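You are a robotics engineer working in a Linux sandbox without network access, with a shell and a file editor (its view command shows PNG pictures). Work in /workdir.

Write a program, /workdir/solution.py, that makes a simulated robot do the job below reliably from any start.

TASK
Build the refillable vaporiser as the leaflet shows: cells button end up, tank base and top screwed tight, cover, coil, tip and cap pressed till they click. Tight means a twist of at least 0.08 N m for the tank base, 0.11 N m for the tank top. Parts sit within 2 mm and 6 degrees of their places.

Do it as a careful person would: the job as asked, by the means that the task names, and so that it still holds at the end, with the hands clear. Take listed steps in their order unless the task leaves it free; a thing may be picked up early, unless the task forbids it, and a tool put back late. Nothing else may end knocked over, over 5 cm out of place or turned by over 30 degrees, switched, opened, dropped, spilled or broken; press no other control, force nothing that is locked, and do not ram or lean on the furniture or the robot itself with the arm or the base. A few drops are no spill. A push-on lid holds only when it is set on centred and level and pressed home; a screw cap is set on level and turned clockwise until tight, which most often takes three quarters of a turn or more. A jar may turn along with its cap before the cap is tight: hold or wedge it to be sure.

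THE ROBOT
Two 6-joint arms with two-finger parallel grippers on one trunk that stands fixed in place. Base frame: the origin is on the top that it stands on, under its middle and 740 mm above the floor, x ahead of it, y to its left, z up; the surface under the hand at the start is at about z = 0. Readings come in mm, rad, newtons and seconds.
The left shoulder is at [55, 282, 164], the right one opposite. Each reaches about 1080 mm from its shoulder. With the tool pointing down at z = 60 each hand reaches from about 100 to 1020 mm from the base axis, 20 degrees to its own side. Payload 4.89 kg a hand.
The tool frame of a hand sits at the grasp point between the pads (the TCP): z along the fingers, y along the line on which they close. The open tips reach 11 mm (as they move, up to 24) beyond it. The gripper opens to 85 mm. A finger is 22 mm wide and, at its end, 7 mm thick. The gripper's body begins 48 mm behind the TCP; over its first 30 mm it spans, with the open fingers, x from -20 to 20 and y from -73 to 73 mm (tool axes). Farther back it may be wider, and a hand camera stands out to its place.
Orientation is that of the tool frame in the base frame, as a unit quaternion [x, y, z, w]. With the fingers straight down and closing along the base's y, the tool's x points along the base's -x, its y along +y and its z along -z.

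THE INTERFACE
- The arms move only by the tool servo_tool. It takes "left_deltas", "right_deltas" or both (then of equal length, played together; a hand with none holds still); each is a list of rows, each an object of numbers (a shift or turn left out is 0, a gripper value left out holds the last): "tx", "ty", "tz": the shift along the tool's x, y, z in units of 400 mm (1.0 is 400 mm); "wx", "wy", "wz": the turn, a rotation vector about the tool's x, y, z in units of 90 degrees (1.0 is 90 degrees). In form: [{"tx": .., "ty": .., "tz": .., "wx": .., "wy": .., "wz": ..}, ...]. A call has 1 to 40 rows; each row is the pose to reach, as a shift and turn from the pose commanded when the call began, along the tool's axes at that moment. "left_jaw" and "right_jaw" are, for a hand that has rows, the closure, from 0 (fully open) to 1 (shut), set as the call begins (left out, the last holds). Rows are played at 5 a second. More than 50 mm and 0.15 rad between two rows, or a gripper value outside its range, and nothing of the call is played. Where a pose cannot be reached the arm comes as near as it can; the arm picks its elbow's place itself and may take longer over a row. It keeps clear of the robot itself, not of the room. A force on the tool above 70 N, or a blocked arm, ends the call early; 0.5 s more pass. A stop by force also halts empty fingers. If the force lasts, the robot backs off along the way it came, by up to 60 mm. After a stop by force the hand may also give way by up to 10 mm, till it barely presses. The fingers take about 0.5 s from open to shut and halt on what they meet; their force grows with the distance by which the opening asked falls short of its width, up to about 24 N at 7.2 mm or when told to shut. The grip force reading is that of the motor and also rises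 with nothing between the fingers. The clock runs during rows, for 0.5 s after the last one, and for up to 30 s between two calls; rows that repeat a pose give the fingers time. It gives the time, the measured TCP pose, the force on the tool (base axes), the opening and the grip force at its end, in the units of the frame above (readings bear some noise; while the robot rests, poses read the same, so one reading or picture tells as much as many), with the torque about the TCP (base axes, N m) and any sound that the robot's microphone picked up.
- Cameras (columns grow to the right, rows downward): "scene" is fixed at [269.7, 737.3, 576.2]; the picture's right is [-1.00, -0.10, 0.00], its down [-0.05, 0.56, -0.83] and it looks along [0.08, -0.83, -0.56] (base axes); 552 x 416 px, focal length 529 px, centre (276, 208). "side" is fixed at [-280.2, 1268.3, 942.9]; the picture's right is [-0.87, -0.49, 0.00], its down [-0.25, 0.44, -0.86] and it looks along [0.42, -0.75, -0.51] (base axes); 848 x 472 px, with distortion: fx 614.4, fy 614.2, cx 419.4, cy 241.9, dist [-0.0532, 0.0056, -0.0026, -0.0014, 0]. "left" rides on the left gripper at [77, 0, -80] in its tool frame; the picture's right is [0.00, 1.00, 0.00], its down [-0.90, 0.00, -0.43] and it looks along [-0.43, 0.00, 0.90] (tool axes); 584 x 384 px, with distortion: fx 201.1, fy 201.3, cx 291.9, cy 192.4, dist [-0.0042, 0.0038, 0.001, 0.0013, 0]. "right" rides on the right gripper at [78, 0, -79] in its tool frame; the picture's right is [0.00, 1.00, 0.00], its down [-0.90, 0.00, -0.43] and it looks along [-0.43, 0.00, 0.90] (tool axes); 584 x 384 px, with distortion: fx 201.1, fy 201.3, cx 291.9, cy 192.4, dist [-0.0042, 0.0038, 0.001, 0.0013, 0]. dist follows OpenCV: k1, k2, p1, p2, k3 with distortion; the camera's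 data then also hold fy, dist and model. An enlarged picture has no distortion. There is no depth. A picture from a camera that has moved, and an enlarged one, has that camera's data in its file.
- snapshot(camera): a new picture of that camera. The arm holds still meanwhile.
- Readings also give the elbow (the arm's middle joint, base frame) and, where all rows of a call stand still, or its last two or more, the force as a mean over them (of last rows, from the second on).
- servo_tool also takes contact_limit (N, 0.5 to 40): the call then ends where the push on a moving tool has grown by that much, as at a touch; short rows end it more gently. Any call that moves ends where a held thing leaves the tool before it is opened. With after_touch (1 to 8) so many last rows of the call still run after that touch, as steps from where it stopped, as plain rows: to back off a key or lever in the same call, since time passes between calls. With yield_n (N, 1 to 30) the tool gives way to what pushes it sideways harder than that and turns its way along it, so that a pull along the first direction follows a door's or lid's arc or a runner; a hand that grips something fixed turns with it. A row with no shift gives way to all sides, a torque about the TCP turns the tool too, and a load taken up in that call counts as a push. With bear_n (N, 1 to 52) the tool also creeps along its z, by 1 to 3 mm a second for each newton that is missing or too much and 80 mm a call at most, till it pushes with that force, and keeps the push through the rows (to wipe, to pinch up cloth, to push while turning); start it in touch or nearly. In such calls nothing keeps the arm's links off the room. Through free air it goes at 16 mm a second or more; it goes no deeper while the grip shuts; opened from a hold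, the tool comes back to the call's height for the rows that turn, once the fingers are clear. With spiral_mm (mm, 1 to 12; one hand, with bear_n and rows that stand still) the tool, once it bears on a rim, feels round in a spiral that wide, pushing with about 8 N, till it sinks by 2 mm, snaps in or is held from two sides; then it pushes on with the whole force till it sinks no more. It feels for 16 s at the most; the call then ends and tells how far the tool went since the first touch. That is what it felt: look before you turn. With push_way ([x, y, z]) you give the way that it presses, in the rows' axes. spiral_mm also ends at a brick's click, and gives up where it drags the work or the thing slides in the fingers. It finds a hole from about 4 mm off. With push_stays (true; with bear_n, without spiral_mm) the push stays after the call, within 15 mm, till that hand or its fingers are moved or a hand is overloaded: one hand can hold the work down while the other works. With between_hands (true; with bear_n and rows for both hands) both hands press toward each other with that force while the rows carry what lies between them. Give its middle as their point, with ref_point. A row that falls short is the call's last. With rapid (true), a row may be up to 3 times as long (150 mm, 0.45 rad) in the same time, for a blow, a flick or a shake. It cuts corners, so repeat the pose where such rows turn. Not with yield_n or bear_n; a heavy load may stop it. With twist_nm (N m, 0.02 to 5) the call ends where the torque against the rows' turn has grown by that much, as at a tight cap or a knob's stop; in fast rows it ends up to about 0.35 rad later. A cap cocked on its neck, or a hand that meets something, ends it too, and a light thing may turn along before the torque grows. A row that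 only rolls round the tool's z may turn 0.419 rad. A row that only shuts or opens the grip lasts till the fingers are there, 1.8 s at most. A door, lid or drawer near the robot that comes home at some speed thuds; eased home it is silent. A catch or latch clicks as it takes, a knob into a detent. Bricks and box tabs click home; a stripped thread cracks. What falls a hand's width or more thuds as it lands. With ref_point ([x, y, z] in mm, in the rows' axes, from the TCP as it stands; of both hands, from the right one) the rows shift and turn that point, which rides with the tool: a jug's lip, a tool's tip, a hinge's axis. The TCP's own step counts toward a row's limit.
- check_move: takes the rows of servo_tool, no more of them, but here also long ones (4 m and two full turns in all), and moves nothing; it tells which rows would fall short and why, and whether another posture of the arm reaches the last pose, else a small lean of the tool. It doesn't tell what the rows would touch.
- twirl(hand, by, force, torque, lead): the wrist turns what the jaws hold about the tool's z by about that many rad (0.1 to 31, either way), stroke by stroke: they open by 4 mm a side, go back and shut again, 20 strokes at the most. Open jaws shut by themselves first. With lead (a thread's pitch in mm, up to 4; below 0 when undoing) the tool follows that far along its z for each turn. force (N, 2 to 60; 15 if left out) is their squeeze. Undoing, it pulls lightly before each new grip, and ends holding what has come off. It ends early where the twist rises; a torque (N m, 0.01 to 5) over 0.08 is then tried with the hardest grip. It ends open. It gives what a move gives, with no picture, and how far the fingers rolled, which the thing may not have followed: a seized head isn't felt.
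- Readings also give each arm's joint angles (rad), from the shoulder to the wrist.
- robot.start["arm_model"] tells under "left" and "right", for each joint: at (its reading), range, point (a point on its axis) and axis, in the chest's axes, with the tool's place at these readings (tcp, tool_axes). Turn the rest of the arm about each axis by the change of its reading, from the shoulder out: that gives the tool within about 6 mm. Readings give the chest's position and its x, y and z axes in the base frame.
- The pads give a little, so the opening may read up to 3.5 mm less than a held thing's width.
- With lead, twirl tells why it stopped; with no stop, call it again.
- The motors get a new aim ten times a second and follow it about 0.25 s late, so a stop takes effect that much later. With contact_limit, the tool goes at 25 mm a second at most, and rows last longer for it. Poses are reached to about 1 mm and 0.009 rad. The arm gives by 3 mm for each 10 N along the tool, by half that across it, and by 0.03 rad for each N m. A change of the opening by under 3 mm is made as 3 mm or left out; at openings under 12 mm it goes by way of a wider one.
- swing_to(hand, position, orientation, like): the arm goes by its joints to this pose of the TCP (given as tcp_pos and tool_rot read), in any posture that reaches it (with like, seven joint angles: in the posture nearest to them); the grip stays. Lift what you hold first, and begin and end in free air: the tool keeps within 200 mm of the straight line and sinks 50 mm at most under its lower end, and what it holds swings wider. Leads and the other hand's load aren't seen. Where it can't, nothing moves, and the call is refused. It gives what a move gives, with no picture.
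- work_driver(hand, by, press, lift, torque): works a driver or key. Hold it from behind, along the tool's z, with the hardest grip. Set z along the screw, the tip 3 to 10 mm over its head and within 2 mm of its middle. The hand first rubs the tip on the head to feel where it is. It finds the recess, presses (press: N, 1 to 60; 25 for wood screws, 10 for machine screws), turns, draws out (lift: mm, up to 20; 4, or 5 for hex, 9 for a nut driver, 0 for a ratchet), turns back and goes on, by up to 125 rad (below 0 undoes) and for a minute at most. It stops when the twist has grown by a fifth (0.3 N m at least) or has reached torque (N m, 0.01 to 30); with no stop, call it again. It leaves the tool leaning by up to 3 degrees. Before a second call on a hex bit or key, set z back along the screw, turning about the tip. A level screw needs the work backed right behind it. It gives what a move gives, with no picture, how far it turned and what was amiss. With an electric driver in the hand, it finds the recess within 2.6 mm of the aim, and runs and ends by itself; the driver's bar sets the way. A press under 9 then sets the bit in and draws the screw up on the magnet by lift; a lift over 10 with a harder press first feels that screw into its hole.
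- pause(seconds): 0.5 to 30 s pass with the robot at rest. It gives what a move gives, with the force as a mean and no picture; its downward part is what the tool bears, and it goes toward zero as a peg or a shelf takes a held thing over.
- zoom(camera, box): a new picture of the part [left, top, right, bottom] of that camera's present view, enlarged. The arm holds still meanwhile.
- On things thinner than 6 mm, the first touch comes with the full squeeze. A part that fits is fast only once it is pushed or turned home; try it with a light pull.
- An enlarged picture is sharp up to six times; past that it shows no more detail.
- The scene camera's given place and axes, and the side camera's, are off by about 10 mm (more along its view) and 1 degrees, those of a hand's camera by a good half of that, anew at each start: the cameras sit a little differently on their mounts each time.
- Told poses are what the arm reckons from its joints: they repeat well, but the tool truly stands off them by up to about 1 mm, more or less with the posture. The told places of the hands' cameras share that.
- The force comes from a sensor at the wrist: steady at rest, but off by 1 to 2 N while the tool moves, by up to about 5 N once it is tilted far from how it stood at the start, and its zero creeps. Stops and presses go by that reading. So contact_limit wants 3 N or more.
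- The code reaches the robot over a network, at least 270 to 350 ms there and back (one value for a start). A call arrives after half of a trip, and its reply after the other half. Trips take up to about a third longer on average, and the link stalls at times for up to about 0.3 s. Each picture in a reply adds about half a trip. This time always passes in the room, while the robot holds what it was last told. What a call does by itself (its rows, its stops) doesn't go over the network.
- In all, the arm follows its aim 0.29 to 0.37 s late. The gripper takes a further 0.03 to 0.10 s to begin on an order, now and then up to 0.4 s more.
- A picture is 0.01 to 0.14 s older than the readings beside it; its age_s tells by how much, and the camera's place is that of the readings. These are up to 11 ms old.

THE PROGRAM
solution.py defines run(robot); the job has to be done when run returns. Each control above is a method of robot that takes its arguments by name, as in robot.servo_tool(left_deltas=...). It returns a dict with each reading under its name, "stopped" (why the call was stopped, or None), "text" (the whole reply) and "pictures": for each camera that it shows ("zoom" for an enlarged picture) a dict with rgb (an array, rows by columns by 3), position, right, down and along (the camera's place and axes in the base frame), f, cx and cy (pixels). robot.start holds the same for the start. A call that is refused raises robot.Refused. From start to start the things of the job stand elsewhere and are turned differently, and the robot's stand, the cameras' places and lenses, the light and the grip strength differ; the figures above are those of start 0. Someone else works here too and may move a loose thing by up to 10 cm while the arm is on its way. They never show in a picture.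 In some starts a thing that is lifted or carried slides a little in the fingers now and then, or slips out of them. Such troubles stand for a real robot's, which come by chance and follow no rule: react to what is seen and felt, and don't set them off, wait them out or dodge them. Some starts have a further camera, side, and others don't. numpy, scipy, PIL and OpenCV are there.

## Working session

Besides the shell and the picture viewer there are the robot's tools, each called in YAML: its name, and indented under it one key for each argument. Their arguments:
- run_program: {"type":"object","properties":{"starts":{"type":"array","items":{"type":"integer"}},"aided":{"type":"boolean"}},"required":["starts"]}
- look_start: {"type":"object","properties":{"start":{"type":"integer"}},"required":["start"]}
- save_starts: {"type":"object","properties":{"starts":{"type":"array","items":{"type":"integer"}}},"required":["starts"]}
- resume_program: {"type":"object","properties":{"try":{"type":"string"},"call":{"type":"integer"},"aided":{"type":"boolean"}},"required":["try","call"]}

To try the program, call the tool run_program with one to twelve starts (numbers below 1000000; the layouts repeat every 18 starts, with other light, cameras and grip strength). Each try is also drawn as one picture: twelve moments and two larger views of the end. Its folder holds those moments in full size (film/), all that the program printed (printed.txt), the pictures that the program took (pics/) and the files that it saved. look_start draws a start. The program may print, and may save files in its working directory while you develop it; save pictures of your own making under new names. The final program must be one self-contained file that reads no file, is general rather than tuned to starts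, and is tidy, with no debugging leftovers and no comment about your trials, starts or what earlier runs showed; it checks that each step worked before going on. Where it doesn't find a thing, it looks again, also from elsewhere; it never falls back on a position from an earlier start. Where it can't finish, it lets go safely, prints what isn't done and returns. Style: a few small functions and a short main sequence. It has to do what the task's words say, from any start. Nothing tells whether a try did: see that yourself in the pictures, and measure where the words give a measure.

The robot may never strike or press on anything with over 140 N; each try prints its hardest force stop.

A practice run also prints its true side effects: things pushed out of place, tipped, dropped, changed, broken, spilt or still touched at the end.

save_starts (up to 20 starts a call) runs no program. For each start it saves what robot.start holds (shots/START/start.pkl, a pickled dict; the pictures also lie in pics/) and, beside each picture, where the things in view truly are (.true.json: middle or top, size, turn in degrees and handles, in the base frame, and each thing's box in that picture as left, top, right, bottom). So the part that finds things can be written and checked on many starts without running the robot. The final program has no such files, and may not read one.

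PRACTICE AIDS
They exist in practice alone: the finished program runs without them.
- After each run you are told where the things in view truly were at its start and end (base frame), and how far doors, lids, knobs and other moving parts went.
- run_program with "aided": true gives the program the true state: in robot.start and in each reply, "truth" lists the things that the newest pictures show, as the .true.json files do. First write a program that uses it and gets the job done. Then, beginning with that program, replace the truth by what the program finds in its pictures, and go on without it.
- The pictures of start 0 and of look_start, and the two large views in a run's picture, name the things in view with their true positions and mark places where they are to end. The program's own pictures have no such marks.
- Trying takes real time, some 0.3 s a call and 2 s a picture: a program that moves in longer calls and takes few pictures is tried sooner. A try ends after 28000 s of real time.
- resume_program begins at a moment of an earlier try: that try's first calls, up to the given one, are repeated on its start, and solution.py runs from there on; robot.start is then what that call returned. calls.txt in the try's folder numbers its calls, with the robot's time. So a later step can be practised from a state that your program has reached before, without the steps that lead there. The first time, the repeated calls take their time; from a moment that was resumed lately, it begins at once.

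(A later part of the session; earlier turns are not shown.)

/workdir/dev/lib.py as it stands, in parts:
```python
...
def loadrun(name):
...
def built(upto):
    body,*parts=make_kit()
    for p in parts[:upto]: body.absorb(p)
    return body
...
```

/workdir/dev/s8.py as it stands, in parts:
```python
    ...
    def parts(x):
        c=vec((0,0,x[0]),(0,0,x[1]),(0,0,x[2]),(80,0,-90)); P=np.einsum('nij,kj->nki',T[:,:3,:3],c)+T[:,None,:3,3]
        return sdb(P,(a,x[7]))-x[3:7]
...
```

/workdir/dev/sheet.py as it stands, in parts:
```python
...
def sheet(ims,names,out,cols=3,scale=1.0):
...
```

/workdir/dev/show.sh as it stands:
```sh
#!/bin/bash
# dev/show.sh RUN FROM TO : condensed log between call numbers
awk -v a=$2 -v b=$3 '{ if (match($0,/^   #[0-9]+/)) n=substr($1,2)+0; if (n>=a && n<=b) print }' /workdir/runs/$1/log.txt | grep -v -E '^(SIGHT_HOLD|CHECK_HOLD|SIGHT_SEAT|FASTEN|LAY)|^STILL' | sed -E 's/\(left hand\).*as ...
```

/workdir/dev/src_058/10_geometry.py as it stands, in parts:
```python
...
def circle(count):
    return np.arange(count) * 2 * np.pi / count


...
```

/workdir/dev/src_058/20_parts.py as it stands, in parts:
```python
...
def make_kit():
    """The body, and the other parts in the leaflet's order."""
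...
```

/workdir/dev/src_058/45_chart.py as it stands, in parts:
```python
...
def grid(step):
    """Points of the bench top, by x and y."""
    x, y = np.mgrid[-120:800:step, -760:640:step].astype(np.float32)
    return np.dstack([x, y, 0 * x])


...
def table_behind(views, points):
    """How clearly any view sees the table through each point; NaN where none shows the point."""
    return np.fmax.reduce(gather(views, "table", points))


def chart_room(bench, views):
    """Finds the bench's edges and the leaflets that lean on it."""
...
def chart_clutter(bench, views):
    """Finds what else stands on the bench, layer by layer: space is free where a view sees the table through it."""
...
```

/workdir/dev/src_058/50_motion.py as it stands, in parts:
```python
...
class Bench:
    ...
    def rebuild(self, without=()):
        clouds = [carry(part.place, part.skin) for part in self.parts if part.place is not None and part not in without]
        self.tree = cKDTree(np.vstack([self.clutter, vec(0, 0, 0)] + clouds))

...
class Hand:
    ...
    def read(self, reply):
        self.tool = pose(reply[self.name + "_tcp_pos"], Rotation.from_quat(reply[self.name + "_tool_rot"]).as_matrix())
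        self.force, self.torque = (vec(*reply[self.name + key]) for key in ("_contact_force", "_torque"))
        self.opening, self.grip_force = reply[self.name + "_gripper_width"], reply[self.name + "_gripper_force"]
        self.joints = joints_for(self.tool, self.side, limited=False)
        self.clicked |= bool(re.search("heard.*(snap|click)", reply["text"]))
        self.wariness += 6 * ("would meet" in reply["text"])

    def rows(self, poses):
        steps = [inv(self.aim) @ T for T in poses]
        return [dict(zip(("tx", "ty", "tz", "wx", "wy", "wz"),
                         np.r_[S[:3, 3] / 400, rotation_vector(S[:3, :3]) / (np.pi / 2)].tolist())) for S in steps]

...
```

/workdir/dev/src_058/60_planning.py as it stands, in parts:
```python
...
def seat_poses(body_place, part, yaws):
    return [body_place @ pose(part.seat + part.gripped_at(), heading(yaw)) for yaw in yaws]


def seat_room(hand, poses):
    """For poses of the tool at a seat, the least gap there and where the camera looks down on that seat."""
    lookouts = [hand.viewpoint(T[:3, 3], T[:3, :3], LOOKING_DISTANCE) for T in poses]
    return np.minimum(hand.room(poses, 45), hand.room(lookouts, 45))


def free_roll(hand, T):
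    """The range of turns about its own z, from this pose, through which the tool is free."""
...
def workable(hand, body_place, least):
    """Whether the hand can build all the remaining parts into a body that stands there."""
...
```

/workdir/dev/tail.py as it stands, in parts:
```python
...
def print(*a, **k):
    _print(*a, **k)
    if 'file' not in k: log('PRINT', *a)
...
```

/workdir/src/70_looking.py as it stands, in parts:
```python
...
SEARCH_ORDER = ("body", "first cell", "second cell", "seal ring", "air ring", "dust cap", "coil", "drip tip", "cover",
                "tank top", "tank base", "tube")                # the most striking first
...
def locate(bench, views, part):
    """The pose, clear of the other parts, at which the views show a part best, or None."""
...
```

```bash
cd /workdir; bash dev/show.sh 059_start118 465 545 | head -120
```

```text
 #465 t908 l2 p 487 -191.4 157.3 F 0.4 1.2 -0.1 w 20.0 0.1 
 #466 t910 l3 p 486.5 -190.6 181.5 F 1.1 1.3 -0.7 w 20.0 0.1 
 #467 t919 l30 jaw=45 p 455.2 -121.5 254.2 F 0.9 1.1 0.2 w 44.8 0.0 
 search sight_seat body 0.61 off [ 0.7 -0.3 0. ] n 468
 fit k[162] sight_seat body borne 0.61 moved [-0.24 0. 0. ] 0.0deg -> [ 463.7 -201.4 0. ] yaw 21.7 (vs truth@468 [ 0.7 -0.4 0. ] tilt 0 yaw 22.0)
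 fit k[163] sight_seat body borne 0.80 moved [-0.06 0.01 0. ] 0.0deg -> [ 463.7 -201.4 0. ] yaw 21.7 (vs truth@468 [ 0.7 -0.4 0. ] tilt 0 yaw 22.0)
 grasp building=True pitch -0>0 w 30.0 at [204. 66.2 36.7] yaw 45
INSPECT tank top
 #469 t925 l12 jaw=45 p 255.4 122.6 144.2 F 1 1.3 -0.3 w 44.8 0.0 
 #471 t928 l6 jaw=45 p 183.2 50.2 117 F 1.1 1 -0.2 w 44.8 0.0 
 identify tank top 0.36 [203.6 66.2 0. ] yaw 0.0 (vs truth@472 [0.6 0.2 0. ] tilt 0 yaw -27.0)
 measure k[164, 165] tank top 0:0.75 180:0.30 63:0.25 63:0.26 63:0.21 63:0.25 63:0.21 90:0.20 [203.7 66.2 0. ] yaw 0.0 (vs truth@472 [0.7 0.2 0. ] tilt 0 yaw -27.0)
 #473 check_move every row is in reach
 grasp building=True pitch -0>0 w 30.0 at [203.7 66.2 36.7] yaw 45
TAKE
 #474 t933 l4 jaw=42 p 203.6 66.4 60.4 F 0.6 1.2 0.1 w 42.0 0.0 
 fit k[166] still_there tank top borne 0.62 moved [-0.33 -0.11 -0.15] 0.0deg -> [203.3 66.1 -0.2] yaw -0.0 (vs truth@475 [ 0.3 0.1 -0.2] tilt 0 yaw -27.0)
 #476 t936 l6 contact=5 p 203.7 66.2 36.7 F 0.5 0.8 0.3 w 42.0 0.0 
 fit k[167] still_there tank top borne 0.62 moved [-0.62 0.1 -0.17] 0.0deg -> [203.1 66.3 -0.2] yaw -0.0 (vs truth@477 [ 0.1 0.3 -0.2] tilt 0 yaw -27.0)
 fit k[168] sight_hold tank top borne 0.68 moved [-0.1 0.54 0.75] 0.2deg -> [203.4 66.7 -0.7] yaw -0.0 z[-0.002, -0.002, 1.0] (vs truth@478 [ 0.4 0.6 -0.7] tilt 0 yaw -27
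 fit k[169] sight_hold tank top borne 0.68 moved [-0.39 0.55 0.24] 2.3deg -> [203.4 66.6 -0.7] yaw 0.0 z[-0.002, -0.002, 1.0] (vs truth@478 [ 0.3 0.6 -0.7] tilt 0 yaw -27
 #479 t939 l2 jaw=21 p 203.7 66.2 36.7 F 0.7 1.1 0.4 w 30.0 25.7 
 #480 t941 l4 p 203.3 66.4 60.8 F 0.8 0.9 -0.3 w 30.0 25.9 
 #481 t943 l18 p 206.1 62.9 196.2 F 1.1 1.3 0.3 w 22.0 0.0 stopped in row 5 the held thing left the tool
PRINT Setback: the left arm fell short:  the held thing left the tool; the commanded pose is now the measured one
RECOVER body
 #482 t945 l2 jaw=42 p 206 62.8 196.2 F 0.8 1.1 0.3 w 42.0 0.0 
 #483 t947 l4 p 205.8 62.9 235.9 F 1.3 1.2 -0.3 w 42.0 0.0 
FIND_PARTS
 #484 t952 l20 jaw=85 p 330.5 401.3 250.3 F 0.9 0.7 0.1 w 85.2 0.1 
 #489 t956 l7 jaw=85 p 386.5 234.3 250.3 F 0.9 1.3 0.2 w 85.2 0.1 
 #494 t961 l7 jaw=85 p 263.4 116.8 250.1 F 1.2 1.1 0.1 Tz 0.07 w 85.2 0.1 
 #499 t966 l11 jaw=85 p 188.3 10.3 250 F 0.3 1.6 -0.6 Tz 0.09 w 85.2 0.0 
 #504 t971 l9 jaw=85 p 324.2 -216.7 251 F 0.1 2.1 -1 Tz 0.1 w 85.2 0.1 
 #509 t981 l31 jaw=85 p 418.1 -235.5 251.3 F 0.8 1.1 0.2 w 85.2 0.0 
 #514 t986 l7 jaw=85 p 342 -54 250 F 1.4 1 0.8 Tz -0.05 w 85.2 0.1 
 identify body 0.40 [ 463.4 -201.5 0. ] yaw 21.4 (vs truth@518 [ 0.4 -0.5 0. ] tilt 0 yaw 22.0)
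 identify dust cap 0.45 [153.5 14.8 0. ] yaw 0.0 (vs truth@518 [0.5 0.8 0. ] tilt 0 yaw 139.0)
 identify drip tip 0.24 [208.1 132.3 7.5] yaw 153.4 z[-0.894, 0.447, 0.0] (vs truth@518 [ 0.2 0.2 -0.5] tilt 90 yaw -26.0)
 identify tank top 0.29 [179.4 5.6 24. ] yaw 180.0 z[0.0, 0.0, -1.0] (vs truth@518 [-0.6 -0.4 0. ] tilt 180 yaw 30.0)
INSPECT body
 #519 t1022 l38 jaw=45 p 478.7 -186.4 229.7 F 0.5 2 -0.9 Tz 0.08 w 45.2 0.1 
 #521 t1026 l10 jaw=45 p 478.5 -76.3 210.1 F 0.5 1.6 -0.3 w 45.2 0.1 
 identify body 0.42 [ 463.2 -201.7 0. ] yaw 22.2 (vs truth@522 [ 0.2 -0.7 0. ] tilt 0 yaw 22.0)
 measure k[170, 171] body 0:0.64 0:0.49 0:0.25 0:0.14 0:0.15 0:0.14 0:0.10 [ 463.5 -201.7 0. ] yaw 22.0 (vs truth@522 [ 0.5 -0.7 0. ] tilt 0 yaw 22.0)
PRINT Setback: there is no way to take the body
RECOVER body
 #523 t1038 l4 p 478.4 -76.2 250.2 F 0.8 1.9 -0.9 w 45.2 0.1 
FIND_PARTS
 #524 t1045 l25 jaw=85 p 313.3 356.5 248.8 F 0.7 1.5 -0.2 Tz 0.06 w 85.2 0.0 
 #529 t1050 l10 jaw=85 p 407.1 256.1 249.6 F 0.3 1.7 0.1 w 85.2 0.2 
PRINT Setback: too little of the bench can be seen
RECOVER body
FIND_PARTS
 #534 t1055 l10 jaw=85 p 300.4 351.3 248.7 F 1.1 1.2 -0.3 w 85.2 0.0 
 #539 t1060 l8 jaw=85 p 371 234.9 249.9 F 0.6 1.5 -0.3 w 85.2 0.2 
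PRINT Setback: too little of the bench can be seen
RECOVER body
FIND_PARTS
 #544 t1065 l10 jaw=85 p 360.5 371.4 249.7 F 0.7 1.1 -0.2 Tz 0.06 w 85.2 0.0 
```

```bash
cd /workdir; bash dev/show.sh 059_start122 245 312 | head -100; echo ......;  bash dev/show.sh 059_start122 505 680 | grep -v '^ #' | head -70
```

```text
 #246 t543 l6 jaw=45 p 228.4 -151.3 123.8 F 1.2 0.8 -0.5 w 45.6 0.0 
 identify air ring 0.39 [ 234.6 -128.8 14. ] yaw 0.0 (vs truth@247 [0.6 0.2 0.5] tilt 0 yaw -90.0)
 measure k[80, 81] air ring 0:0.76 0:0.31 [ 234.5 -128.7 14. ] yaw 0.0 (vs truth@247 [0.5 0.3 0.5] tilt 0 yaw -90.0)
 #248 check_move every row is in reach
 grasp building=True pitch -0>0 w 30.6 at [ 234.5 -128.7 38.9] yaw 75
TAKE
 #249 t547 l5 jaw=42.6 p 234.6 -128.7 58.8 F 0.5 0.6 0.2 w 42.4 0.0 
 fit k[82] still_there air ring borne 0.42 moved [-0.22 -0.73 -0.36] 0.0deg -> [ 234.2 -129.4 13.6] yaw -0.0 z[0.0, -0.0, 1.0] (vs truth@250 [ 0.2 -0.4 0.1] tilt 0 yaw -9
 search still_there air ring 0.56 off [-0.3 -1. -0.5] n 250
 #251 t549 l5 contact=5 p 234.3 -128.7 39 F 0.5 0.9 0.3 w 42.4 0.0 
 fit k[83] still_there air ring borne 0.30 moved [-0.23 -0.47 -0.24] 0.0deg -> [ 234.2 -129.1 13.8] yaw -0.0 z[0.0, -0.0, 1.0] (vs truth@252 [ 0.2 -0.1 0.3] tilt 0 yaw -9
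 search still_there air ring 0.57 off [-0.7 -1.1 -0.6] n 252
 fit k[84] sight_hold air ring borne 0.24 moved [-0.02 0.13 0.87] 0.5deg -> [ 234.4 -128.6 13.1] yaw -0.0 z[-0.002, -0.008, 1.0] (vs truth@253 [ 0.4 0.4 -0.4] tilt 0 yaw 
 fit k[85] sight_hold air ring borne 0.77 moved [-0.12 0.39 0.15] 0.2deg -> [ 234.1 -128.5 11.3] yaw -0.0 z[0.001, 0.004, 1.0] (vs truth@253 [ 0.1 0.5 -2.2] tilt 0 yaw -9
 #254 t553 l2 jaw=21.6 p 234.4 -128.8 39.1 F 0.6 0.5 0.6 w 30.4 37.1 
 #255 t555 l3 p 234.5 -128.7 59.3 F 0.9 0.6 -0.4 w 30.4 37.2 
 #256 t557 l21 p 239.7 -126.3 173.4 F 0.6 -0.4 -0.1 w 22.0 0.1 stopped in row 5 the held thing left the tool
PRINT Setback: the left arm fell short:  the held thing left the tool; the commanded pose is now the measured one
RECOVER body
 #257 t558 l2 jaw=42.6 p 239.8 -126.2 173.5 F 0.8 -0.4 -0.2 w 43.2 0.1 
 #258 t560 l4 p 240 -126.2 213.6 F 0.9 0.7 -0.6 w 43.2 0.0 
FIND_PARTS
 #259 t567 l24 jaw=85 p 330.7 401.8 249.8 F 0.5 0.1 -0.6 w 85.2 0.0 
 #264 t571 l7 jaw=85 p 386.3 234.8 250.2 F 1 1 0.1 w 85.2 0.0 
 #269 t576 l7 jaw=85 p 263.7 116.9 249.9 F 0.6 1 -0.2 w 85.2 0.1 
 #274 t581 l11 jaw=85 p 188.7 10.3 249.9 F 0.5 0.2 -1.3 w 85.2 0.1 
 #279 t586 l9 jaw=85 p 324.9 -217.2 250.7 F 0.5 -0.2 -0.5 w 85.2 0.1 
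 #284 t596 l31 jaw=85 p 417.5 -235.4 250.6 F 0.4 0.6 0.2 w 85.2 0.0 
 #289 t601 l7 jaw=85 p 342.4 -54.2 250 F 0.8 0.6 0.3 w 85.2 0.2 
 identify body 0.33 [440.9 301.6 0. ] yaw 119.0 (vs truth@293 [-0.1 -0.4 0. ] tilt 0 yaw 119.0)
 identify seal ring 0.48 [ 234.8 -180.8 14. ] yaw 0.0 (vs truth@293 [ 0.8 0.2 -0.2] tilt 1 yaw -92.0)
 identify air ring 0.41 [ 263.5 -176.6 0. ] yaw 0.0 (vs truth@293 [-0.5 0.4 -2.5] tilt 171 yaw -158.0)
 identify dust cap 0.62 [361.4 42.3 0. ] yaw 0.0 (vs truth@293 [-0.6 0.3 0. ] tilt 0 yaw 85.0)
 identify coil 0.09 [205.7 433.2 6. ] yaw -153.2 z[-0.892, -0.451, 0.0] (vs truth@293 [ 0.7 312.1 0. ] tilt 90 yaw 2.0)
 identify drip tip 0.29 [134.8 -59.3 7.5] yaw 158.6 z[-0.931, 0.365, 0.0] (vs truth@293 [ 0.6 0.7 -0.5] tilt 90 yaw -22.0)
 identify tank top 0.36 [282. 11.4 0. ] yaw 0.0 (vs truth@293 [ 0. -0.6 0. ] tilt 0 yaw 160.0)
 identify tube 0.21 [147.1 187.3 0. ] yaw 0.0 (vs truth@293 [1.1 0.3 0. ] tilt 0 yaw -13.0)
INSPECT body
 #294 t642 l40 jaw=45 p 402.2 370.2 233.9 F 0.5 0.6 -0.1 w 45.2 0.1 
 #295 t643 l1 jaw=45 p 402.1 370.1 233.9 F 0.3 0.6 0 w 45.2 0.0 
 #297 t646 l6 jaw=45 p 452.4 280.6 208.7 F 0.5 0.7 0.1 w 45.2 0.0 
 identify body 0.42 [441.1 302.4 0. ] yaw 118.9 (vs truth@298 [0.1 0.4 0. ] tilt 0 yaw 119.0)
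 measure k[86, 87] body 0:0.74 0:0.32 0:0.50 0:0.49 0:0.23 0:0.20 [441. 302.9 0. ] yaw 118.6 (vs truth@298 [-0. 0.9 0. ] tilt 0 yaw 119.0)
 #299 t654 l6 jaw=45 p 390 394.6 234.3 F 1.3 0.3 -0.2 w 45.2 0.0 
 search sight_seat body 0.71 off [-0.3 -0.7 0. ] n 300
 fit k[88] sight_seat body borne 0.71 moved [0.2 0.19 0. ] 0.4deg -> [440.9 302.5 0. ] yaw 118.5 (vs truth@300 [-0.1 0.5 0. ] tilt 0 yaw 119.0)
 fit k[89] sight_seat body borne 0.79 moved [ 0.02 -0.06 0. ] 0.0deg -> [440.9 302.4 0. ] yaw 118.5 (vs truth@300 [-0.1 0.4 0. ] tilt 0 yaw 119.0)
 grasp building=False pitch -40>-40 w 30.6 at [ 258.5 -181.6 24.5] yaw -135
INSPECT air ring
 #301 t666 l40 jaw=45 p 209.2 -234.6 186 F 0.4 0.3 -0.1 w 45.2 0.1 
 #302 t668 l4 jaw=45 p 208.3 -233.1 136.7 F 0.6 0.3 0.9 w 45.2 0.1 
 #304 t671 l6 jaw=45 p 153 -241.4 90.9 F 0 1.2 0.6 Tz -0.06 w 45.2 0.1 
 identify air ring 0.38 [ 264.4 -176.8 0. ] yaw 0.0 (vs truth@305 [ 0.4 0.2 -2.5] tilt 171 yaw -158.0)
 measure k[90, 91] air ring 0:0.50 0:0.27 [ 264.5 -176.8 0. ] yaw 0.0 (vs truth@305 [ 0.5 0.2 -2.5] tilt 171 yaw -158.0)
 #306 check_move every row is in reach
 grasp building=False pitch -55>-55 w 30.6 at [ 253.1 -181.5 21.9] yaw -158
TAKE
 #307 t677 l6 jaw=42.6 p 223.2 -194.1 42.6 F -1.3 0.1 0.7 Tz -0.08 w 42.0 0.0 
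 fit k[92] still_there air ring borne 0.39 moved [0.3 0.24 0.21] 0.0deg -> [ 264.8 -176.5 0.2] yaw 0.0 z[0.0, -0.0, 1.0] (vs truth@308 [ 0.8 0.5 -2.3] tilt 171 yaw -158.0
 search still_there air ring 0.30 off [1.7 0.5 1. ] n 308
 #309 t680 l8 contact=5 p 249.1 -183.3 25.8 F 0.3 0.7 2.7 Tz -0.1 w 42.0 0.1 stopped in row 8 changed by as much as was asked
 fit k[93] still_there air ring borne 0.37 moved [0.32 0.19 0.21] 0.0deg -> [ 264.8 -176.6 0.2] yaw 0.0 z[-0.0, -0.0, 1.0] (vs truth@310 [ 0.8 0.4 -2.3] tilt 171 yaw -158
 search still_there air ring 0.38 off [2.4 0.8 1.4] n 310
PRINT Setback: the fingers met something on their way to the air ring
RECOVER body
 #311 t683 l4 p 248.3 -183.9 65.4 F -1.4 0.7 0.8 Tz -0.15 w 42.0 0.0 
FIND_PARTS
 #312 t689 l26 jaw=85 p 312.8 355.9 248.9 F 0.5 -0.1 0.2 w 85.2 0.1 
......
 fit k[128] still_there coil borne 0.49 moved [ 0.05 -0.2 -0.36] 0.0deg -> [193. 128. 5.6] yaw 60.7 z[0.035, -0.999, 0.0] (vs truth@506 [ 0.5 -0.5 -0.4] tilt 90 yaw 2.0)
 fit k[129] sight_hold coil borne 0.64 moved [ 0.17 -0.04 0.47] 1.6deg -> [193. 128.3 5.9] yaw 92.3 z[0.035, -0.999, -0.028] (vs truth@507 [ 0.5 -0.2 -0.5] tilt 90 yaw 2.
 fit k[130] sight_hold coil borne 0.65 moved [ 0.11 -0.04 0.08] 0.5deg -> [193. 128.3 5.9] yaw 92.3 z[0.036, -0.999, -0.029] (vs truth@507 [ 0.5 -0.1 -0.5] tilt 90 yaw 2.
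PUT_DOWN
 fit k[131] sight_hold coil borne 0.50 moved [ 0.78 0.14 -0.57] 0.3deg -> [179.3 80.1 31.3] yaw 179.7 z[-0.02, 0.005, 1.0] (vs truth@511 [-0. 0.1 0.8] tilt 0 yaw -113.0)
 fit k[132] sight_hold coil borne 0.60 moved [ 0.6 0.11 -0.36] 0.1deg -> [178.6 80. 31.7] yaw 179.7 z[0.015, 0.004, 1.0] (vs truth@511 [-0.2 0.1 1.2] tilt 0 yaw -113.0)
 slide 1.0
 search sight_seat body 0.71 off [0.7 0.7 0. ] n 517
 fit k[133] sight_seat body borne 0.49 moved [ 0.05 -0.13 0. ] 0.0deg -> [441.3 302.4 0. ] yaw 119.1 (vs truth@517 [0.3 0.4 0. ] tilt 0 yaw 119.0)
 fit k[134] sight_seat body borne 0.54 moved [ 0.05 -0.1 0. ] 0.0deg -> [441.3 302.3 0. ] yaw 119.1 (vs truth@517 [0.3 0.3 0. ] tilt 0 yaw 119.0)
 grasp building=True pitch 0>0 w 12.0 at [180.2 79.7 37.5] yaw -75
INSPECT coil
 identify coil 0.27 [179.8 79.3 0. ] yaw 0.0 (vs truth@521 [-0.2 -0.7 -0.5] tilt 0 yaw -113.0)
 measure k[135, 136] coil 0:0.50 [179.9 79.3 0. ] yaw 0.0 (vs truth@521 [-0.1 -0.7 -0.5] tilt 0 yaw -113.0)
 grasp building=True pitch -0>0 w 12.0 at [179.9 79.3 37.5] yaw -90
TAKE
 fit k[137] still_there coil borne 0.34 moved [-0.08 0.25 -0.12] 0.0deg -> [179.8 79.6 -0.1] yaw 0.0 z[-0.0, 0.0, 1.0] (vs truth@524 [-0.2 -0.4 -0.6] tilt 0 yaw -113.0)
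 search still_there coil 0.28 off [-0.1 0.8 -0.4] n 524
 fit k[138] still_there coil borne 0.42 moved [ 0.02 -0.26 0.12] 0.0deg -> [179.9 79.1 0.1] yaw 0.0 z[-0.0, 0.0, 1.0] (vs truth@526 [-0.1 -0.9 -0.4] tilt 0 yaw -113.0)
 fit k[139] sight_hold coil borne 0.42 moved [ 0.02 -0.01 -0.57] 0.1deg -> [179.9 79.4 0.6] yaw -0.0 z[-0.0, -0.003, 1.0] (vs truth@527 [-0.1 -0.7 0.1] tilt 0 yaw -113.0)
 fit k[140] sight_hold coil borne 0.46 moved [ 0.33 -0.01 0.33] 3.5deg -> [179.9 77.6 -0.7] yaw -0.0 z[0.0, 0.088, 0.996] (vs truth@527 [-0.1 -1.2 -1.2] tilt 0 yaw -113.0
 fit k[141] still_there body borne 0.49 moved [-0.27 -0.17 -0.15] 0.0deg -> [441.1 302.1 -0.1] yaw 119.1 z[0.0, -0.0, 1.0] (vs truth@531 [ 0.1 0.1 -0.1] tilt 0 yaw 119.0)
 fit k[142] sight_hold coil borne 0.44 moved [-0.1 0.11 0.33] 1.2deg -> [429.3 325.8 116. ] yaw 134.0 z[-0.017, -0.014, 1.0] (vs truth@532 [1.1 0.6 1.5] tilt 0 yaw 11.0)
 fit k[143] sight_hold coil borne 0.43 moved [-0.07 0.22 -0.16] 1.5deg -> [428.3 325. 112.5] yaw 134.1 z[0.033, 0.034, 0.999] (vs truth@532 [ 0.7 0.4 -2. ] tilt 0 yaw 11.
 slide 0.6
SLIP_IN coil
TAMP body coil
 search sight_seat body 0.71 off [ 0.3 -0.3 0. ] n 549
 fit k[144] sight_seat body borne 0.55 moved [-0.05 0.14 0. ] 0.3deg -> [441.6 302.2 0. ] yaw 119.0 (vs truth@549 [0.6 0.2 0. ] tilt 0 yaw 119.0)
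 fit k[145] sight_seat body borne 0.72 moved [0.07 0.14 0. ] 0.0deg -> [441.6 302.3 0. ] yaw 119.0 (vs truth@549 [0.6 0.3 0. ] tilt 0 yaw 119.0)
 grasp building=True pitch -0>0 w 28.8 at [ 226.3 -183.4 37.3] yaw -90
INSPECT seal ring
 identify seal ring 0.13 [ 229.7 -182.9 0. ] yaw 0.0 (vs truth@553 [ 1.7 -0.9 -12.2] tilt 37 yaw -116.0)
 measure k[146, 147] seal ring 0:0.28 0:0.29 None 
PRINT Setback: the seal ring is not where it was seen
RECOVER body
FIND_PARTS
 identify body 0.30 [440.1 301.6 0. ] yaw 119.4 (vs truth@589 [-0.9 -0.4 0. ] tilt 0 yaw 119.0)
 identify seal ring 0.08 [ 226. -183.2 14. ] yaw 0.0 (vs truth@589 [-2. -1.2 1.8] tilt 37 yaw -116.0)
 identify dust cap 0.56 [361.7 42.1 0. ] yaw 0.0 (vs truth@589 [-0.3 0.1 0. ] tilt 0 yaw 85.0)
 identify drip tip 0.30 [134.6 -59.3 7.5] yaw 158.6 z[-0.931, 0.365, 0.0] (vs truth@589 [ 0.4 0.7 -0.5] tilt 90 yaw -22.0)
 identify tank top 0.38 [282.2 11.2 0. ] yaw 0.0 (vs truth@589 [ 0.2 -0.8 0. ] tilt 0 yaw 160.0)
 identify tube 0.22 [146.6 187. 0. ] yaw 0.0 (vs truth@589 [ 0.6 -0. 0. ] tilt 0 yaw -13.0)
INSPECT body
 identify body 0.45 [441. 302.2 0. ] yaw 119.2 (vs truth@594 [0. 0.2 0. ] tilt 0 yaw 119.0)
 measure k[148, 149] body 0:0.67 0:0.49 0:0.29 0:0.18 0:0.19 0:0.18 [440.9 302.4 0. ] yaw 119.1 (vs truth@594 [-0.1 0.4 0. ] tilt 0 yaw 119.0)
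 search sight_seat body 0.70 off [0.4 0. 0. ] n 596
 fit k[150] sight_seat body borne 0.62 moved [0.1 0.01 0. ] 0.1deg -> [441.4 302.4 0. ] yaw 119.2 (vs truth@596 [0.4 0.4 0. ] tilt 0 yaw 119.0)
 fit k[151] sight_seat body borne 0.63 moved [0.09 0.01 0. ] 0.0deg -> [441.5 302.4 0. ] yaw 119.2 (vs truth@596 [0.5 0.4 0. ] tilt 0 yaw 119.0)
 grasp building=True pitch -0>0 w 28.8 at [ 226. -183.2 37.3] yaw 90
INSPECT seal ring
 identify seal ring 0.10 [ 229.8 -183.2 14. ] yaw 0.0 (vs truth@600 [ 1.8 -1.2 1.8] tilt 37 yaw -116.0)
 measure k[152, 153] seal ring 0:0.31 0:0.28 None 
PRINT Setback: the seal ring is not where it was seen
RECOVER body
FIND_PARTS
 identify body 0.28 [441.5 302.1 0. ] yaw 122.5 (vs truth@636 [0.5 0.1 0. ] tilt 0 yaw 119.0)
 identify seal ring 0.05 [ 226.5 -182.9 14. ] yaw 0.0 (vs truth@636 [-1.5 -0.9 1.8] tilt 37 yaw -116.0)
 identify dust cap 0.56 [361.2 42.3 0. ] yaw 0.0 (vs truth@636 [-0.8 0.3 0. ] tilt 0 yaw 85.0)
 identify drip tip 0.30 [134.7 -59.8 7.5] yaw 157.2 z[-0.922, 0.387, 0.0] (vs truth@636 [ 0.6 0.5 -0.5] tilt 90 yaw -22.0)
 identify tank top 0.36 [281.8 11.5 0. ] yaw 0.0 (vs truth@636 [-0.2 -0.5 0. ] tilt 0 yaw 160.0)
 identify tube 0.24 [146.8 188.3 0. ] yaw 0.0 (vs truth@636 [0.8 1.3 0. ] tilt 0 yaw -13.0)
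FIND_PARTS
 identify body 0.39 [440.6 301.3 0. ] yaw 119.1 (vs truth@671 [-0.4 -0.7 0. ] tilt 0 yaw 119.0)
 identify seal ring 0.05 [ 226.7 -182.8 14. ] yaw 0.0 (vs truth@671 [-1.3 -0.8 1.8] tilt 37 yaw -116.0)
 identify dust cap 0.58 [361.7 41.8 0. ] yaw 0.0 (vs truth@671 [-0.3 -0.2 0. ] tilt 0 yaw 85.0)
 identify drip tip 0.30 [134.8 -59.6 7.5] yaw 158.6 z[-0.931, 0.365, 0.0] (vs truth@671 [ 0.6 0.5 -0.5] tilt 90 yaw -22.0)
 identify tank top 0.36 [282. 11.4 0. ] yaw 0.0 (vs truth@671 [ 0. -0.6 0. ] tilt 0 yaw 160.0)
 identify tube 0.20 [146.6 186. 0. ] yaw 0.0 (vs truth@671 [ 0.6 -1. 0. ] tilt 0 yaw -13.0)
FIND_PARTS
```

```bash
cd /workdir; cat dev/sheet.py | head -30; ls runs/059_start122/k09[0-3]* runs/059_start122/k14[67]*; bash dev/show.sh 059_start122 355 470 | grep -E 'grasp|TAKE|PRINT|contact|identify (air|seal)|jaw=2' | head -50
```

```text
import sys,pickle,numpy as np,cv2
def sheet(ims,names,out,cols=3,scale=1.0):
    H=max(i.shape[0] for i in ims); W=max(i.shape[1] for i in ims)
    tiles=[]
    for im,n in zip(ims,names):
        t=np.zeros((H,W,3),np.uint8); t[:im.shape[0],:im.shape[1]]=im
        if scale!=1: t=cv2.resize(t,None,fx=scale,fy=scale,interpolation=cv2.INTER_AREA)
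        cv2.putText(t,str(n),(5,16),0,0.55,(0,255,255),1); tiles.append(t)
    while len(tiles)%cols: tiles.append(np.zeros_like(tiles[0]))
    cv2.imwrite(out,np.vstack([np.hstack(tiles[i:i+cols]) for i in range(0,len(tiles),cols)]))
if __name__=='__main__':
    p=pickle.load(open(sys.argv[1],'rb')); a,b=int(sys.argv[2]),int(sys.argv[3])
    ks=list(p)[a:b]
    sheet([p[k]['rgb'][:,:,::-1] for k in ks],ks,sys.argv[4],int(sys.argv[5]) if len(sys.argv)>5 else 3,float(sys.argv[6]) if len(sys.argv)>6 else 1)
runs/059_start122/k090_inspect_air_ring_303.jpg
runs/059_start122/k091_inspect_air_ring_305.jpg
runs/059_start122/k092_still_there_air_ring_308.jpg
runs/059_start122/k093_still_there_air_ring_310.jpg
runs/059_start122/k146_inspect_seal_ring_551.jpg
runs/059_start122/k147_inspect_seal_ring_553.jpg
 identify air ring 0.43 [ 264.3 -176.5 0. ] yaw 0.0 (vs truth@357 [ 0.3 0.5 -2.5] tilt 171 yaw -158.0)
 grasp building=False pitch 35>35 w 30.6 at [ 260.6 -180.2 25. ] yaw 45
TAKE
 #361 t797 l7 contact=5 p 245.6 -194.8 43.5 F -0.8 0.9 0.8 Tz -0.12 w 42.4 0.1 stopped in row 3 changed by as much as was asked
PRINT Setback: the fingers met something on their way to the air ring
 identify seal ring 0.13 [ 226.9 -183.2 14. ] yaw 0.0 (vs truth@398 [-1.1 -1.2 1.8] tilt 37 yaw -116.0)
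 identify air ring 0.37 [ 264.9 -177.1 0. ] yaw 0.0 (vs truth@398 [ 0.9 -0.1 -2.5] tilt 171 yaw -158.0)
 grasp building=True pitch -0>0 w 30.6 at [ 264.9 -177.1 24.9] yaw -30
 identify air ring 0.38 [ 264.7 -177.1 0. ] yaw 0.0 (vs truth@409 [ 0.7 -0.1 -2.5] tilt 171 yaw -158.0)
 grasp building=True pitch -0>0 w 30.6 at [ 264.8 -177.2 24.9] yaw -30
TAKE
 #413 t916 l5 contact=5 p 264.4 -177 36.4 F 0.4 0.4 1.7 w 42.0 0.3 stopped in row 4 changed by as much as was asked
PRINT Setback: the fingers met something on their way to the air ring
 identify seal ring 0.14 [ 226.3 -183.4 14. ] yaw 0.0 (vs truth@450 [-1.7 -1.4 1.8] tilt 37 yaw -116.0)
 identify air ring 0.29 [ 264.2 -177. 0. ] yaw 0.0 (vs truth@450 [ 0.2 0. -2.5] tilt 171 yaw -158.0)
 grasp building=True pitch -0>0 w 30.6 at [ 264.2 -177. 24.9] yaw -15
 identify air ring 0.39 [ 265.1 -176.6 0. ] yaw 0.0 (vs truth@461 [ 1.1 0.4 -2.5] tilt 171 yaw -158.0)
 grasp building=True pitch -0>0 w 30.6 at [ 265.2 -176.7 24.9] yaw -15
TAKE
 #465 t1029 l5 contact=5 p 264.5 -176.7 26.2 F 0.3 1.6 2.5 w 42.0 0.0 
 #468 t1033 l2 jaw=21.6 p 264.9 -177.8 27.7 F -0.2 -1.3 4.9 w 30.4 37.4 
```

```bash
cd /workdir; cat > /tmp/sh.py <<'E'
import sys,glob,cv2
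sys.path.insert(0,'/workdir/dev')
from sheet import sheet
d=sys.argv[1]; fs=[glob.glob(f'/workdir/runs/{d}/k{int(k):03d}_*')[0] for k in sys.argv[2:]]
sheet([cv2.imread(f) for f in fs],[f.split('/')[-1] for f in fs],'/tmp/s.png',3 if len(fs)!=4 else 2,.8)
E
python3 /tmp/sh.py 059_start122 90 91 92 93 146 147
```

```text
(no output)
```

View /tmp/s.png

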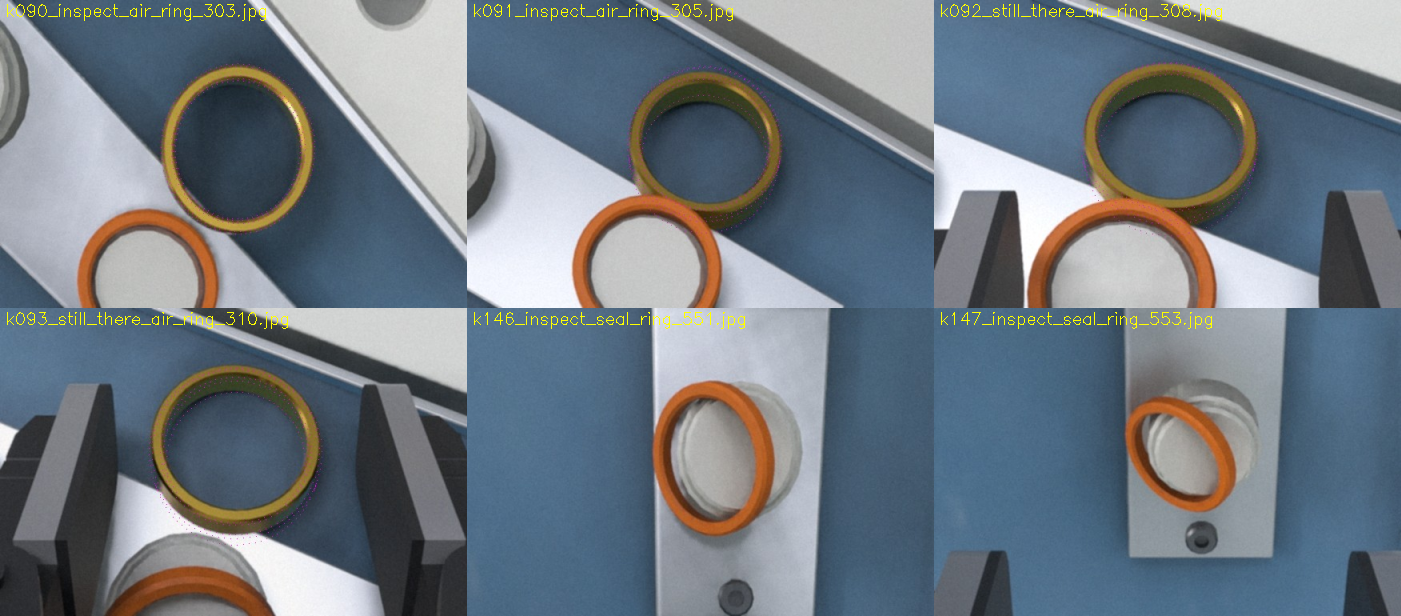

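```bash
cd /workdir; cat dev/lib.py dev/mem.py; cat dev/p2.py | head -60
```

```text
import glob,pickle,sys
exec(''.join(open(f).read() for f in sorted(glob.glob('/workdir/src/*.py'))))
np.set_printoptions(precision=2, suppress=True, linewidth=200)
class FakeHand:
    def __init__(s,d): s.tool,s.mount,s.opening,s.name=d['tool'],d['mount'],d['opening'],d['hand']
def load(run):
    P=pickle.load(open(f'/workdir/runs/{run}/pics.pkl','rb')); V={}
    for k,d in P.items():
        v=View(d,FakeHand(d)); v.items=d.get('items'); v.key=k; V[int(k.split('_')[0])]=v
    return V
def overlay(view,items,scale=2):
    im=cv2.resize(view.rgb[:,:,::-1],None,fx=scale,fy=scale,interpolation=cv2.INTER_CUBIC)
    for pieces,T in items:
        for q in view.trace(pieces,inv(view.camera)@T)[1]:
            cv2.circle(im,tuple(np.round((q+.5)*scale-.5).astype(int).tolist()),1,(255,0,255),-1)
    return im
def profile(views,T,rmax,z0,z1,res=.1):
    """edge energy of circles (r,z) about T's axis: geometric mean over views"""
    rs=np.arange(0,rmax,res); zs=np.arange(z0,z1,res); a=circle(90); out=[]
    for v in views:
        m=np.zeros((len(zs),len(rs)))
        for i,z in enumerate(zs):
            P=np.stack([rs[:,None]*np.cos(a),rs[:,None]*np.sin(a),np.full((len(rs),len(a)),z)],-1)
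            px=v.project(carry(T,P)); n=unit(np.roll(px,-1,1)-np.roll(px,1,1))[...,::-1]*(1,-1)
            g=norm(v.colours(px+n*.7,1.0)-v.colours(px-n*.7,1.0),axis=-1); t=norm(v.colours(px+n[...,::-1]*(.7,-.7),1.0)-v.colours(px-n[...,::-1]*(.7,-.7),1.0),axis=-1)
            m[i]=(np.maximum(g-2*t,0)/(g+4)*v.shows(px)).mean(1)
        out.append(m)
    m=np.mean(out,0)
    pk=(m==ndimage.maximum_filter(m,7))&(m>.08)
    L=sorted([(round(zs[i],1),round(rs[j],1),round(m[i,j],2)) for i,j in zip(*np.nonzero(pk)) if rs[j]>1.5],key=lambda t:-t[2])[:24]
    return m,sorted(L)
class R0:
    start={'text':'','pictures':{n:dict(rgb=np.zeros((384,584,3)),f=201.1,cx=292,cy=192) for n in('left','right')}}
for n in('left','right'):
    R0.start.update({n+'_tcp_pos':[400,0,300],n+'_tool_rot':[0,1,0,0],n+'_contact_force':[0,0,0],n+'_torque':[0,0,0],n+'_gripper_width':85,n+'_gripper_force':0})
def fake():
    b=Bench(make_kit()); b.rebuild(); L,R=Hand(R0,'left',b),Hand(R0,'right',b); L.other,R.other=R,L; L.joints=ASIDE; R.joints=PARKED; return b,L,R
import json
RUNS=sorted(glob.glob('/workdir/runs/019_*')+glob.glob('/workdir/runs/020_*'))
def dataset(k):
    b,L,R=fake(); R.joints=ASIDE; run=RUNS[k]; P=pickle.load(open(run+'/pics.pkl','rb')); out={}
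    for key,d in P.items():
        L.tool=d['tool']; L.opening=d['opening']; L.joints=joints_for(L.tool,1,False)
        v=View(d,L); v.key=key; out.setdefault(key.split('_')[1].split()[0],[]).append(v)
    T={}
    for t in json.load(open(run+'/truth.json')):
        if not any(norm(vec(*t['centre'])-u['centre'])<4 for u in T.get(t['name'],[])): T.setdefault(t['name'],[]).append(t)
    return b,L,R,out,T
TRUTH_NAME = {'body': 'vaporiser body', 'first cell': 'battery cell', 'second cell': 'battery cell', 'cover': 'cell cover', 'coil': 'heating coil', 'tube': 'tank tube'}
def truth_of(T,p): return T[TRUTH_NAME.get(p.name,p.name)][-1 if p.name=='second cell' else 0]
def scene(k):
    b,L,R=fake(); d=pickle.load(open(f'/workdir/dev/scene{k}.pkl','rb')); b.parts=make_kit(); vars(b).update(d['bench']); b.level=0; L.mount=d['mount']
    for p in b.parts: p.place=d['places'][p.name]
    return b,L,R
def loadrun(name):
    d=glob.glob(f'/workdir/runs/{name}*')[0]; M=pickle.load(open(d+'/meta.pkl','rb')); b,L,R=fake(); V={}
    fits=[m for m in M if 'fit' in m]; L.mount=fits[0]['mount'] if fits else NOMINAL_MOUNT
    files=sorted(glob.glob(d+'/pics/*_zoom.png'),key=lambda f:int(f.split('/')[-1].split('_')[0]))
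    class Lazy(dict):
        def __missing__(s,n):
            m=metas[n]; L.tool,L.opening,L.joints,R.joints=m['tool'],m['opening'],m['joints'],m['other']
            v=View(dict(m,rgb=cv2.imread(files[V.ns.index(n)])[:,:,::-1]),L); v.n=n; s[n]=v; return v
    metas={m['n']:m for m in M if 'n' in m}; V=Lazy(); V.ns=sorted(metas)
    assert len(files)==len(V.ns),(len(files),len(V.ns))
    b.tint=table_tint([V[n] for n in V.ns[:20]])
    return b,L,V,fits
def built(upto):
    body,*parts=make_kit()
    for p in parts[:upto]: body.absorb(p)
    return body
def part_named(n): return next(p for p in make_kit() if p.name==n)
exec(open('/workdir/dev/lib.py').read())
import resource
rss('import')
b,L,V,fits=loadrun(sys.argv[1]); rss('load')
views=[V[n] for n in V.ns[:28]]; close=[V[n] for n in V.ns[28:40]]; print(views[0].rgb.shape, close[0].rgb.shape); rss('views')
chart_room(b,views); rss('room')
ring=[p for p in b.parts if p.colour=='orange'][0]
spots=likely_spots(b,views,ring,'orange')[:4]; rss('spots')
spot=max(spots, key=lambda spot: sum(identify([view], ring, [spot], 20)[0][1] for view in views)); rss('spot')
calibrate(L,views+close,ring,spot); rss('cal')
for p in sorted(b.parts,key=lambda part: SEARCH_ORDER.index(part.name)):
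    p.place=locate(b,views,p); rss(p.name+str(p.place[:3,3]))
chart_clutter(b,views+close); rss('clutter %d'%len(b.clutter))
print([sorted(v.blurs) for v in views+close] if hasattr(views[0],'blurs') else '')
del views,close; V.clear(); rss('freed')
b.level=0; b.rebuild([b.parts[0]]); print(workable(L,b.parts[0].place,4)); rss('workable')
for p in b.parts[1:4]:
    choose_grasp(L,p,False); rss('grasp')
exec(open('/workdir/dev/lib.py').read())
import time
for k in map(int,sys.argv[1:]):
    b,L,R=scene(k); t0=time.time(); out=[]; body=b.parts[0]
    st=pickle.load(open(f'/workdir/shots/{k}/start.pkl','rb')); b0=Bench(make_kit()); b0.rebuild(); R0.start=st; l,r=Hand(R0,'left',b0),Hand(R0,'right',b0); l.other,r.other=r,l
    for h in (l,r): h.joints=joints_for(shifted(h.tool,max(360-h.tool[2,3],0)*Z),h.side,False)
    pass
    b.rebuild([body]); w=workable(L,body.place,4)
    for p in list(b.parts):
        if p is body and w: continue
        try:
            for i in range(4):
                b.rebuild([p]); lookouts(L,carry(p.place,p.middle),0); g=choose_grasp(L,p,False)
                if g.for_building: break
                T=g.landing; p.place=T@g.hold; out.append("%s %s %.0f>%.0f"%(p.name.split()[-1],p.place[:2,3].round().astype(int).tolist(),np.degrees(np.arcsin(-g.tool[2,0])),g.pitch/DEG))
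                if p is body: break
            if p is not body:
                S=seat_pose(L,body,p)
                if p.twist: out.append('roll %.1f %.1f'%free_roll(L,S))
        except Setback as e: out.append('FAIL '+str(e))
        if p is not body: body.absorb(p); b.parts.remove(p)
    print(k,round(time.time()-t0),' | '.join(out),flush=True)
```

```bash
cd /workdir; cat > dev/r118.py <<'E'
exec(open('/workdir/dev/lib.py').read())
b,L,V,fits=loadrun('059_start118')
def show(tag):
    print(tag,'front',b.front_edge,'back',b.back_wall,'right',b.right_wall,'unseen',b.unseen,'clutter',len(b.clutter),b.clutter[:,2].max() if len(b.clutter) else 0)
    e=b.board_edge; print(' board',[(int(y),int(x)) for y,x in zip(b.rows[::8],e[::8]) if x<1500])
def chart(ns,upto):
    views=[V[n] for n in ns]
    kit=make_kit(); body=built(upto); b.parts=[body]+kit[1+upto:]
    chart_room(b,views)
    for p in sorted(b.parts,key=lambda part: SEARCH_ORDER.index(part.name)): p.place=locate(b,views,p)
    chart_clutter(b,views); b.level=0
    return views
first=V.ns[:28]; second=[n for n in V.ns if 484<n<519]
ims=[]
for ns,upto in((first,0),(second,8)):
    views=chart(ns,upto); show(str(ns[0]))
    body=b.parts[0]; b.rebuild([body]); L.opening=45
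    print('workable',workable(L,body.place,0))
    im=np.zeros((230,350,3),np.uint8); top=grid(4)
    im[...,0]=np.nan_to_num(table_behind(views,top))*160
    for x,y,z in b.clutter: im[int((x+120)/4),int((y+760)/4),1:]=np.maximum(im[int((x+120)/4),int((y+760)/4),1:],(60+z,z))
    for j,e in enumerate(b.board_edge):
        if e<790: im[int((e+120)/4),j]=(0,0,255)
    ims.append(cv2.resize(im[::-1,::-1],None,fx=2.5,fy=2.5,interpolation=0))
    for p in b.parts[1:]:
        if p.twist:
            poses=seat_poses(body.place,p,circle(24)); print(p.name,seat_room(L,poses).round(),[round(np.ptp(free_roll(L,T)),1) for T in poses])
cv2.imwrite('/tmp/s.png',np.hstack(ims))
E
python3 dev/r118.py
```

```text
5 front -108.0 back 636.0 right -532.0 unseen (150, np.float32(628.0)) clutter 22008 180.0
 board [(-760, 301), (-728, 301), (-696, 301), (-664, 301), (-632, 301), (-600, 301), (-568, 301), (-536, 301), (-472, 645), (-440, 645), (-408, 645), (-376, 645), (-344, 645), (-312, 645), (-280, 645), (-120, 437), (-88, 433), (-56, 429), (-24, 425), (8, 421), (40, 417), (72, 417), (104, 413), (136, 409), (168, 405), (200, 401), (232, 397), (264, 393), (296, 393), (456, 409), (488, 409), (520, 409), (552, 409), (584, 409), (616, 409)]
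workable True
tank base [   9.   12.   16.   10. -999.  -11.   -8.    1.   13.    6.   -8.  -10.   -9.   -1.   14.   10.   -2.  -11.   -8.    1.   13.   14.    9.    9.] [np.float64(1.9), np.float64(1.9), np.float64(2.0), np.float64(1.9), np.float64(0.0), np.float64(0.0), np.float64(0.0), np.float64(0.5), np.float64(0.3), np.float64(0.4), np.float64(0.0), np.float64(0.0), np.float64(0.0), np.float64(0.6), np.float64(0.4), np.float64(0.4), np.float64(0.0), np.float64(0.0), np.float64(0.0), np.float64(2.1), np.float64(2.0), np.float64(2.0), np.float64(1.9), np.float64(2.0)]
tank top [  30.   26.   18.   12. -999.   -4.    0.    8.   18.   25.   27.   27.   27.   26.   18.   12.    1.   -4.    0.    8.   18.   25.   30.   30.] [np.float64(2.1), np.float64(2.0), np.float64(2.1), np.float64(2.0), np.float64(0.0), np.float64(0.0), np.float64(0.0), np.float64(2.2), np.float64(2.1), np.float64(2.1), np.float64(2.1), np.float64(2.1), np.float64(2.1), np.float64(2.1), np.float64(2.1), np.float64(2.0), np.float64(0.0), np.float64(0.0), np.float64(0.0), np.float64(2.1), np.float64(2.1), np.float64(2.1), np.float64(2.0), np.float64(2.1)]
485 front -100.0 back 636.0 right -532.0 unseen (150, np.float32(636.0)) clutter 42859 180.0
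 board [(-760, 301), (-728, 301), (-696, 301), (-664, 301), (-632, 301), (-600, 301), (-568, 301), (-536, 301), (-472, 645), (-440, 645), (-408, 645), (-376, 645), (-344, 645), (-312, 645), (-280, 645), (-248, 645), (-120, 437), (-88, 433), (-56, 429), (-24, 425), (8, 421), (40, 417), (72, 413), (104, 413), (136, 409), (168, 405), (200, 401), (232, 397), (264, 393), (296, 393), (456, 409), (488, 409), (520, 409), (552, 409), (584, 409), (616, 409)]
workable False
tank top [  -4.   -4.   -4.   -4.   -4.   -4.   -5. -999. -999.  -14.  -16.  -17.  -17.  -18.  -16.  -14.  -11.   -8.   -4.   -4.   -4.   -4.   -4.   -4.] [np.float64(0.0), np.float64(0.0), np.float64(0.0), np.float64(0.0), np.float64(0.0), np.float64(0.0), np.float64(0.0), np.float64(0.0), np.float64(0.0), np.float64(0.0), np.float64(0.0), np.float64(0.0), np.float64(0.0), np.float64(0.0), np.float64(0.0), np.float64(0.0), np.float64(0.0), np.float64(0.0), np.float64(0.0), np.float64(0.0), np.float64(0.0), np.float64(0.0), np.float64(0.0), np.float64(0.0)]
```

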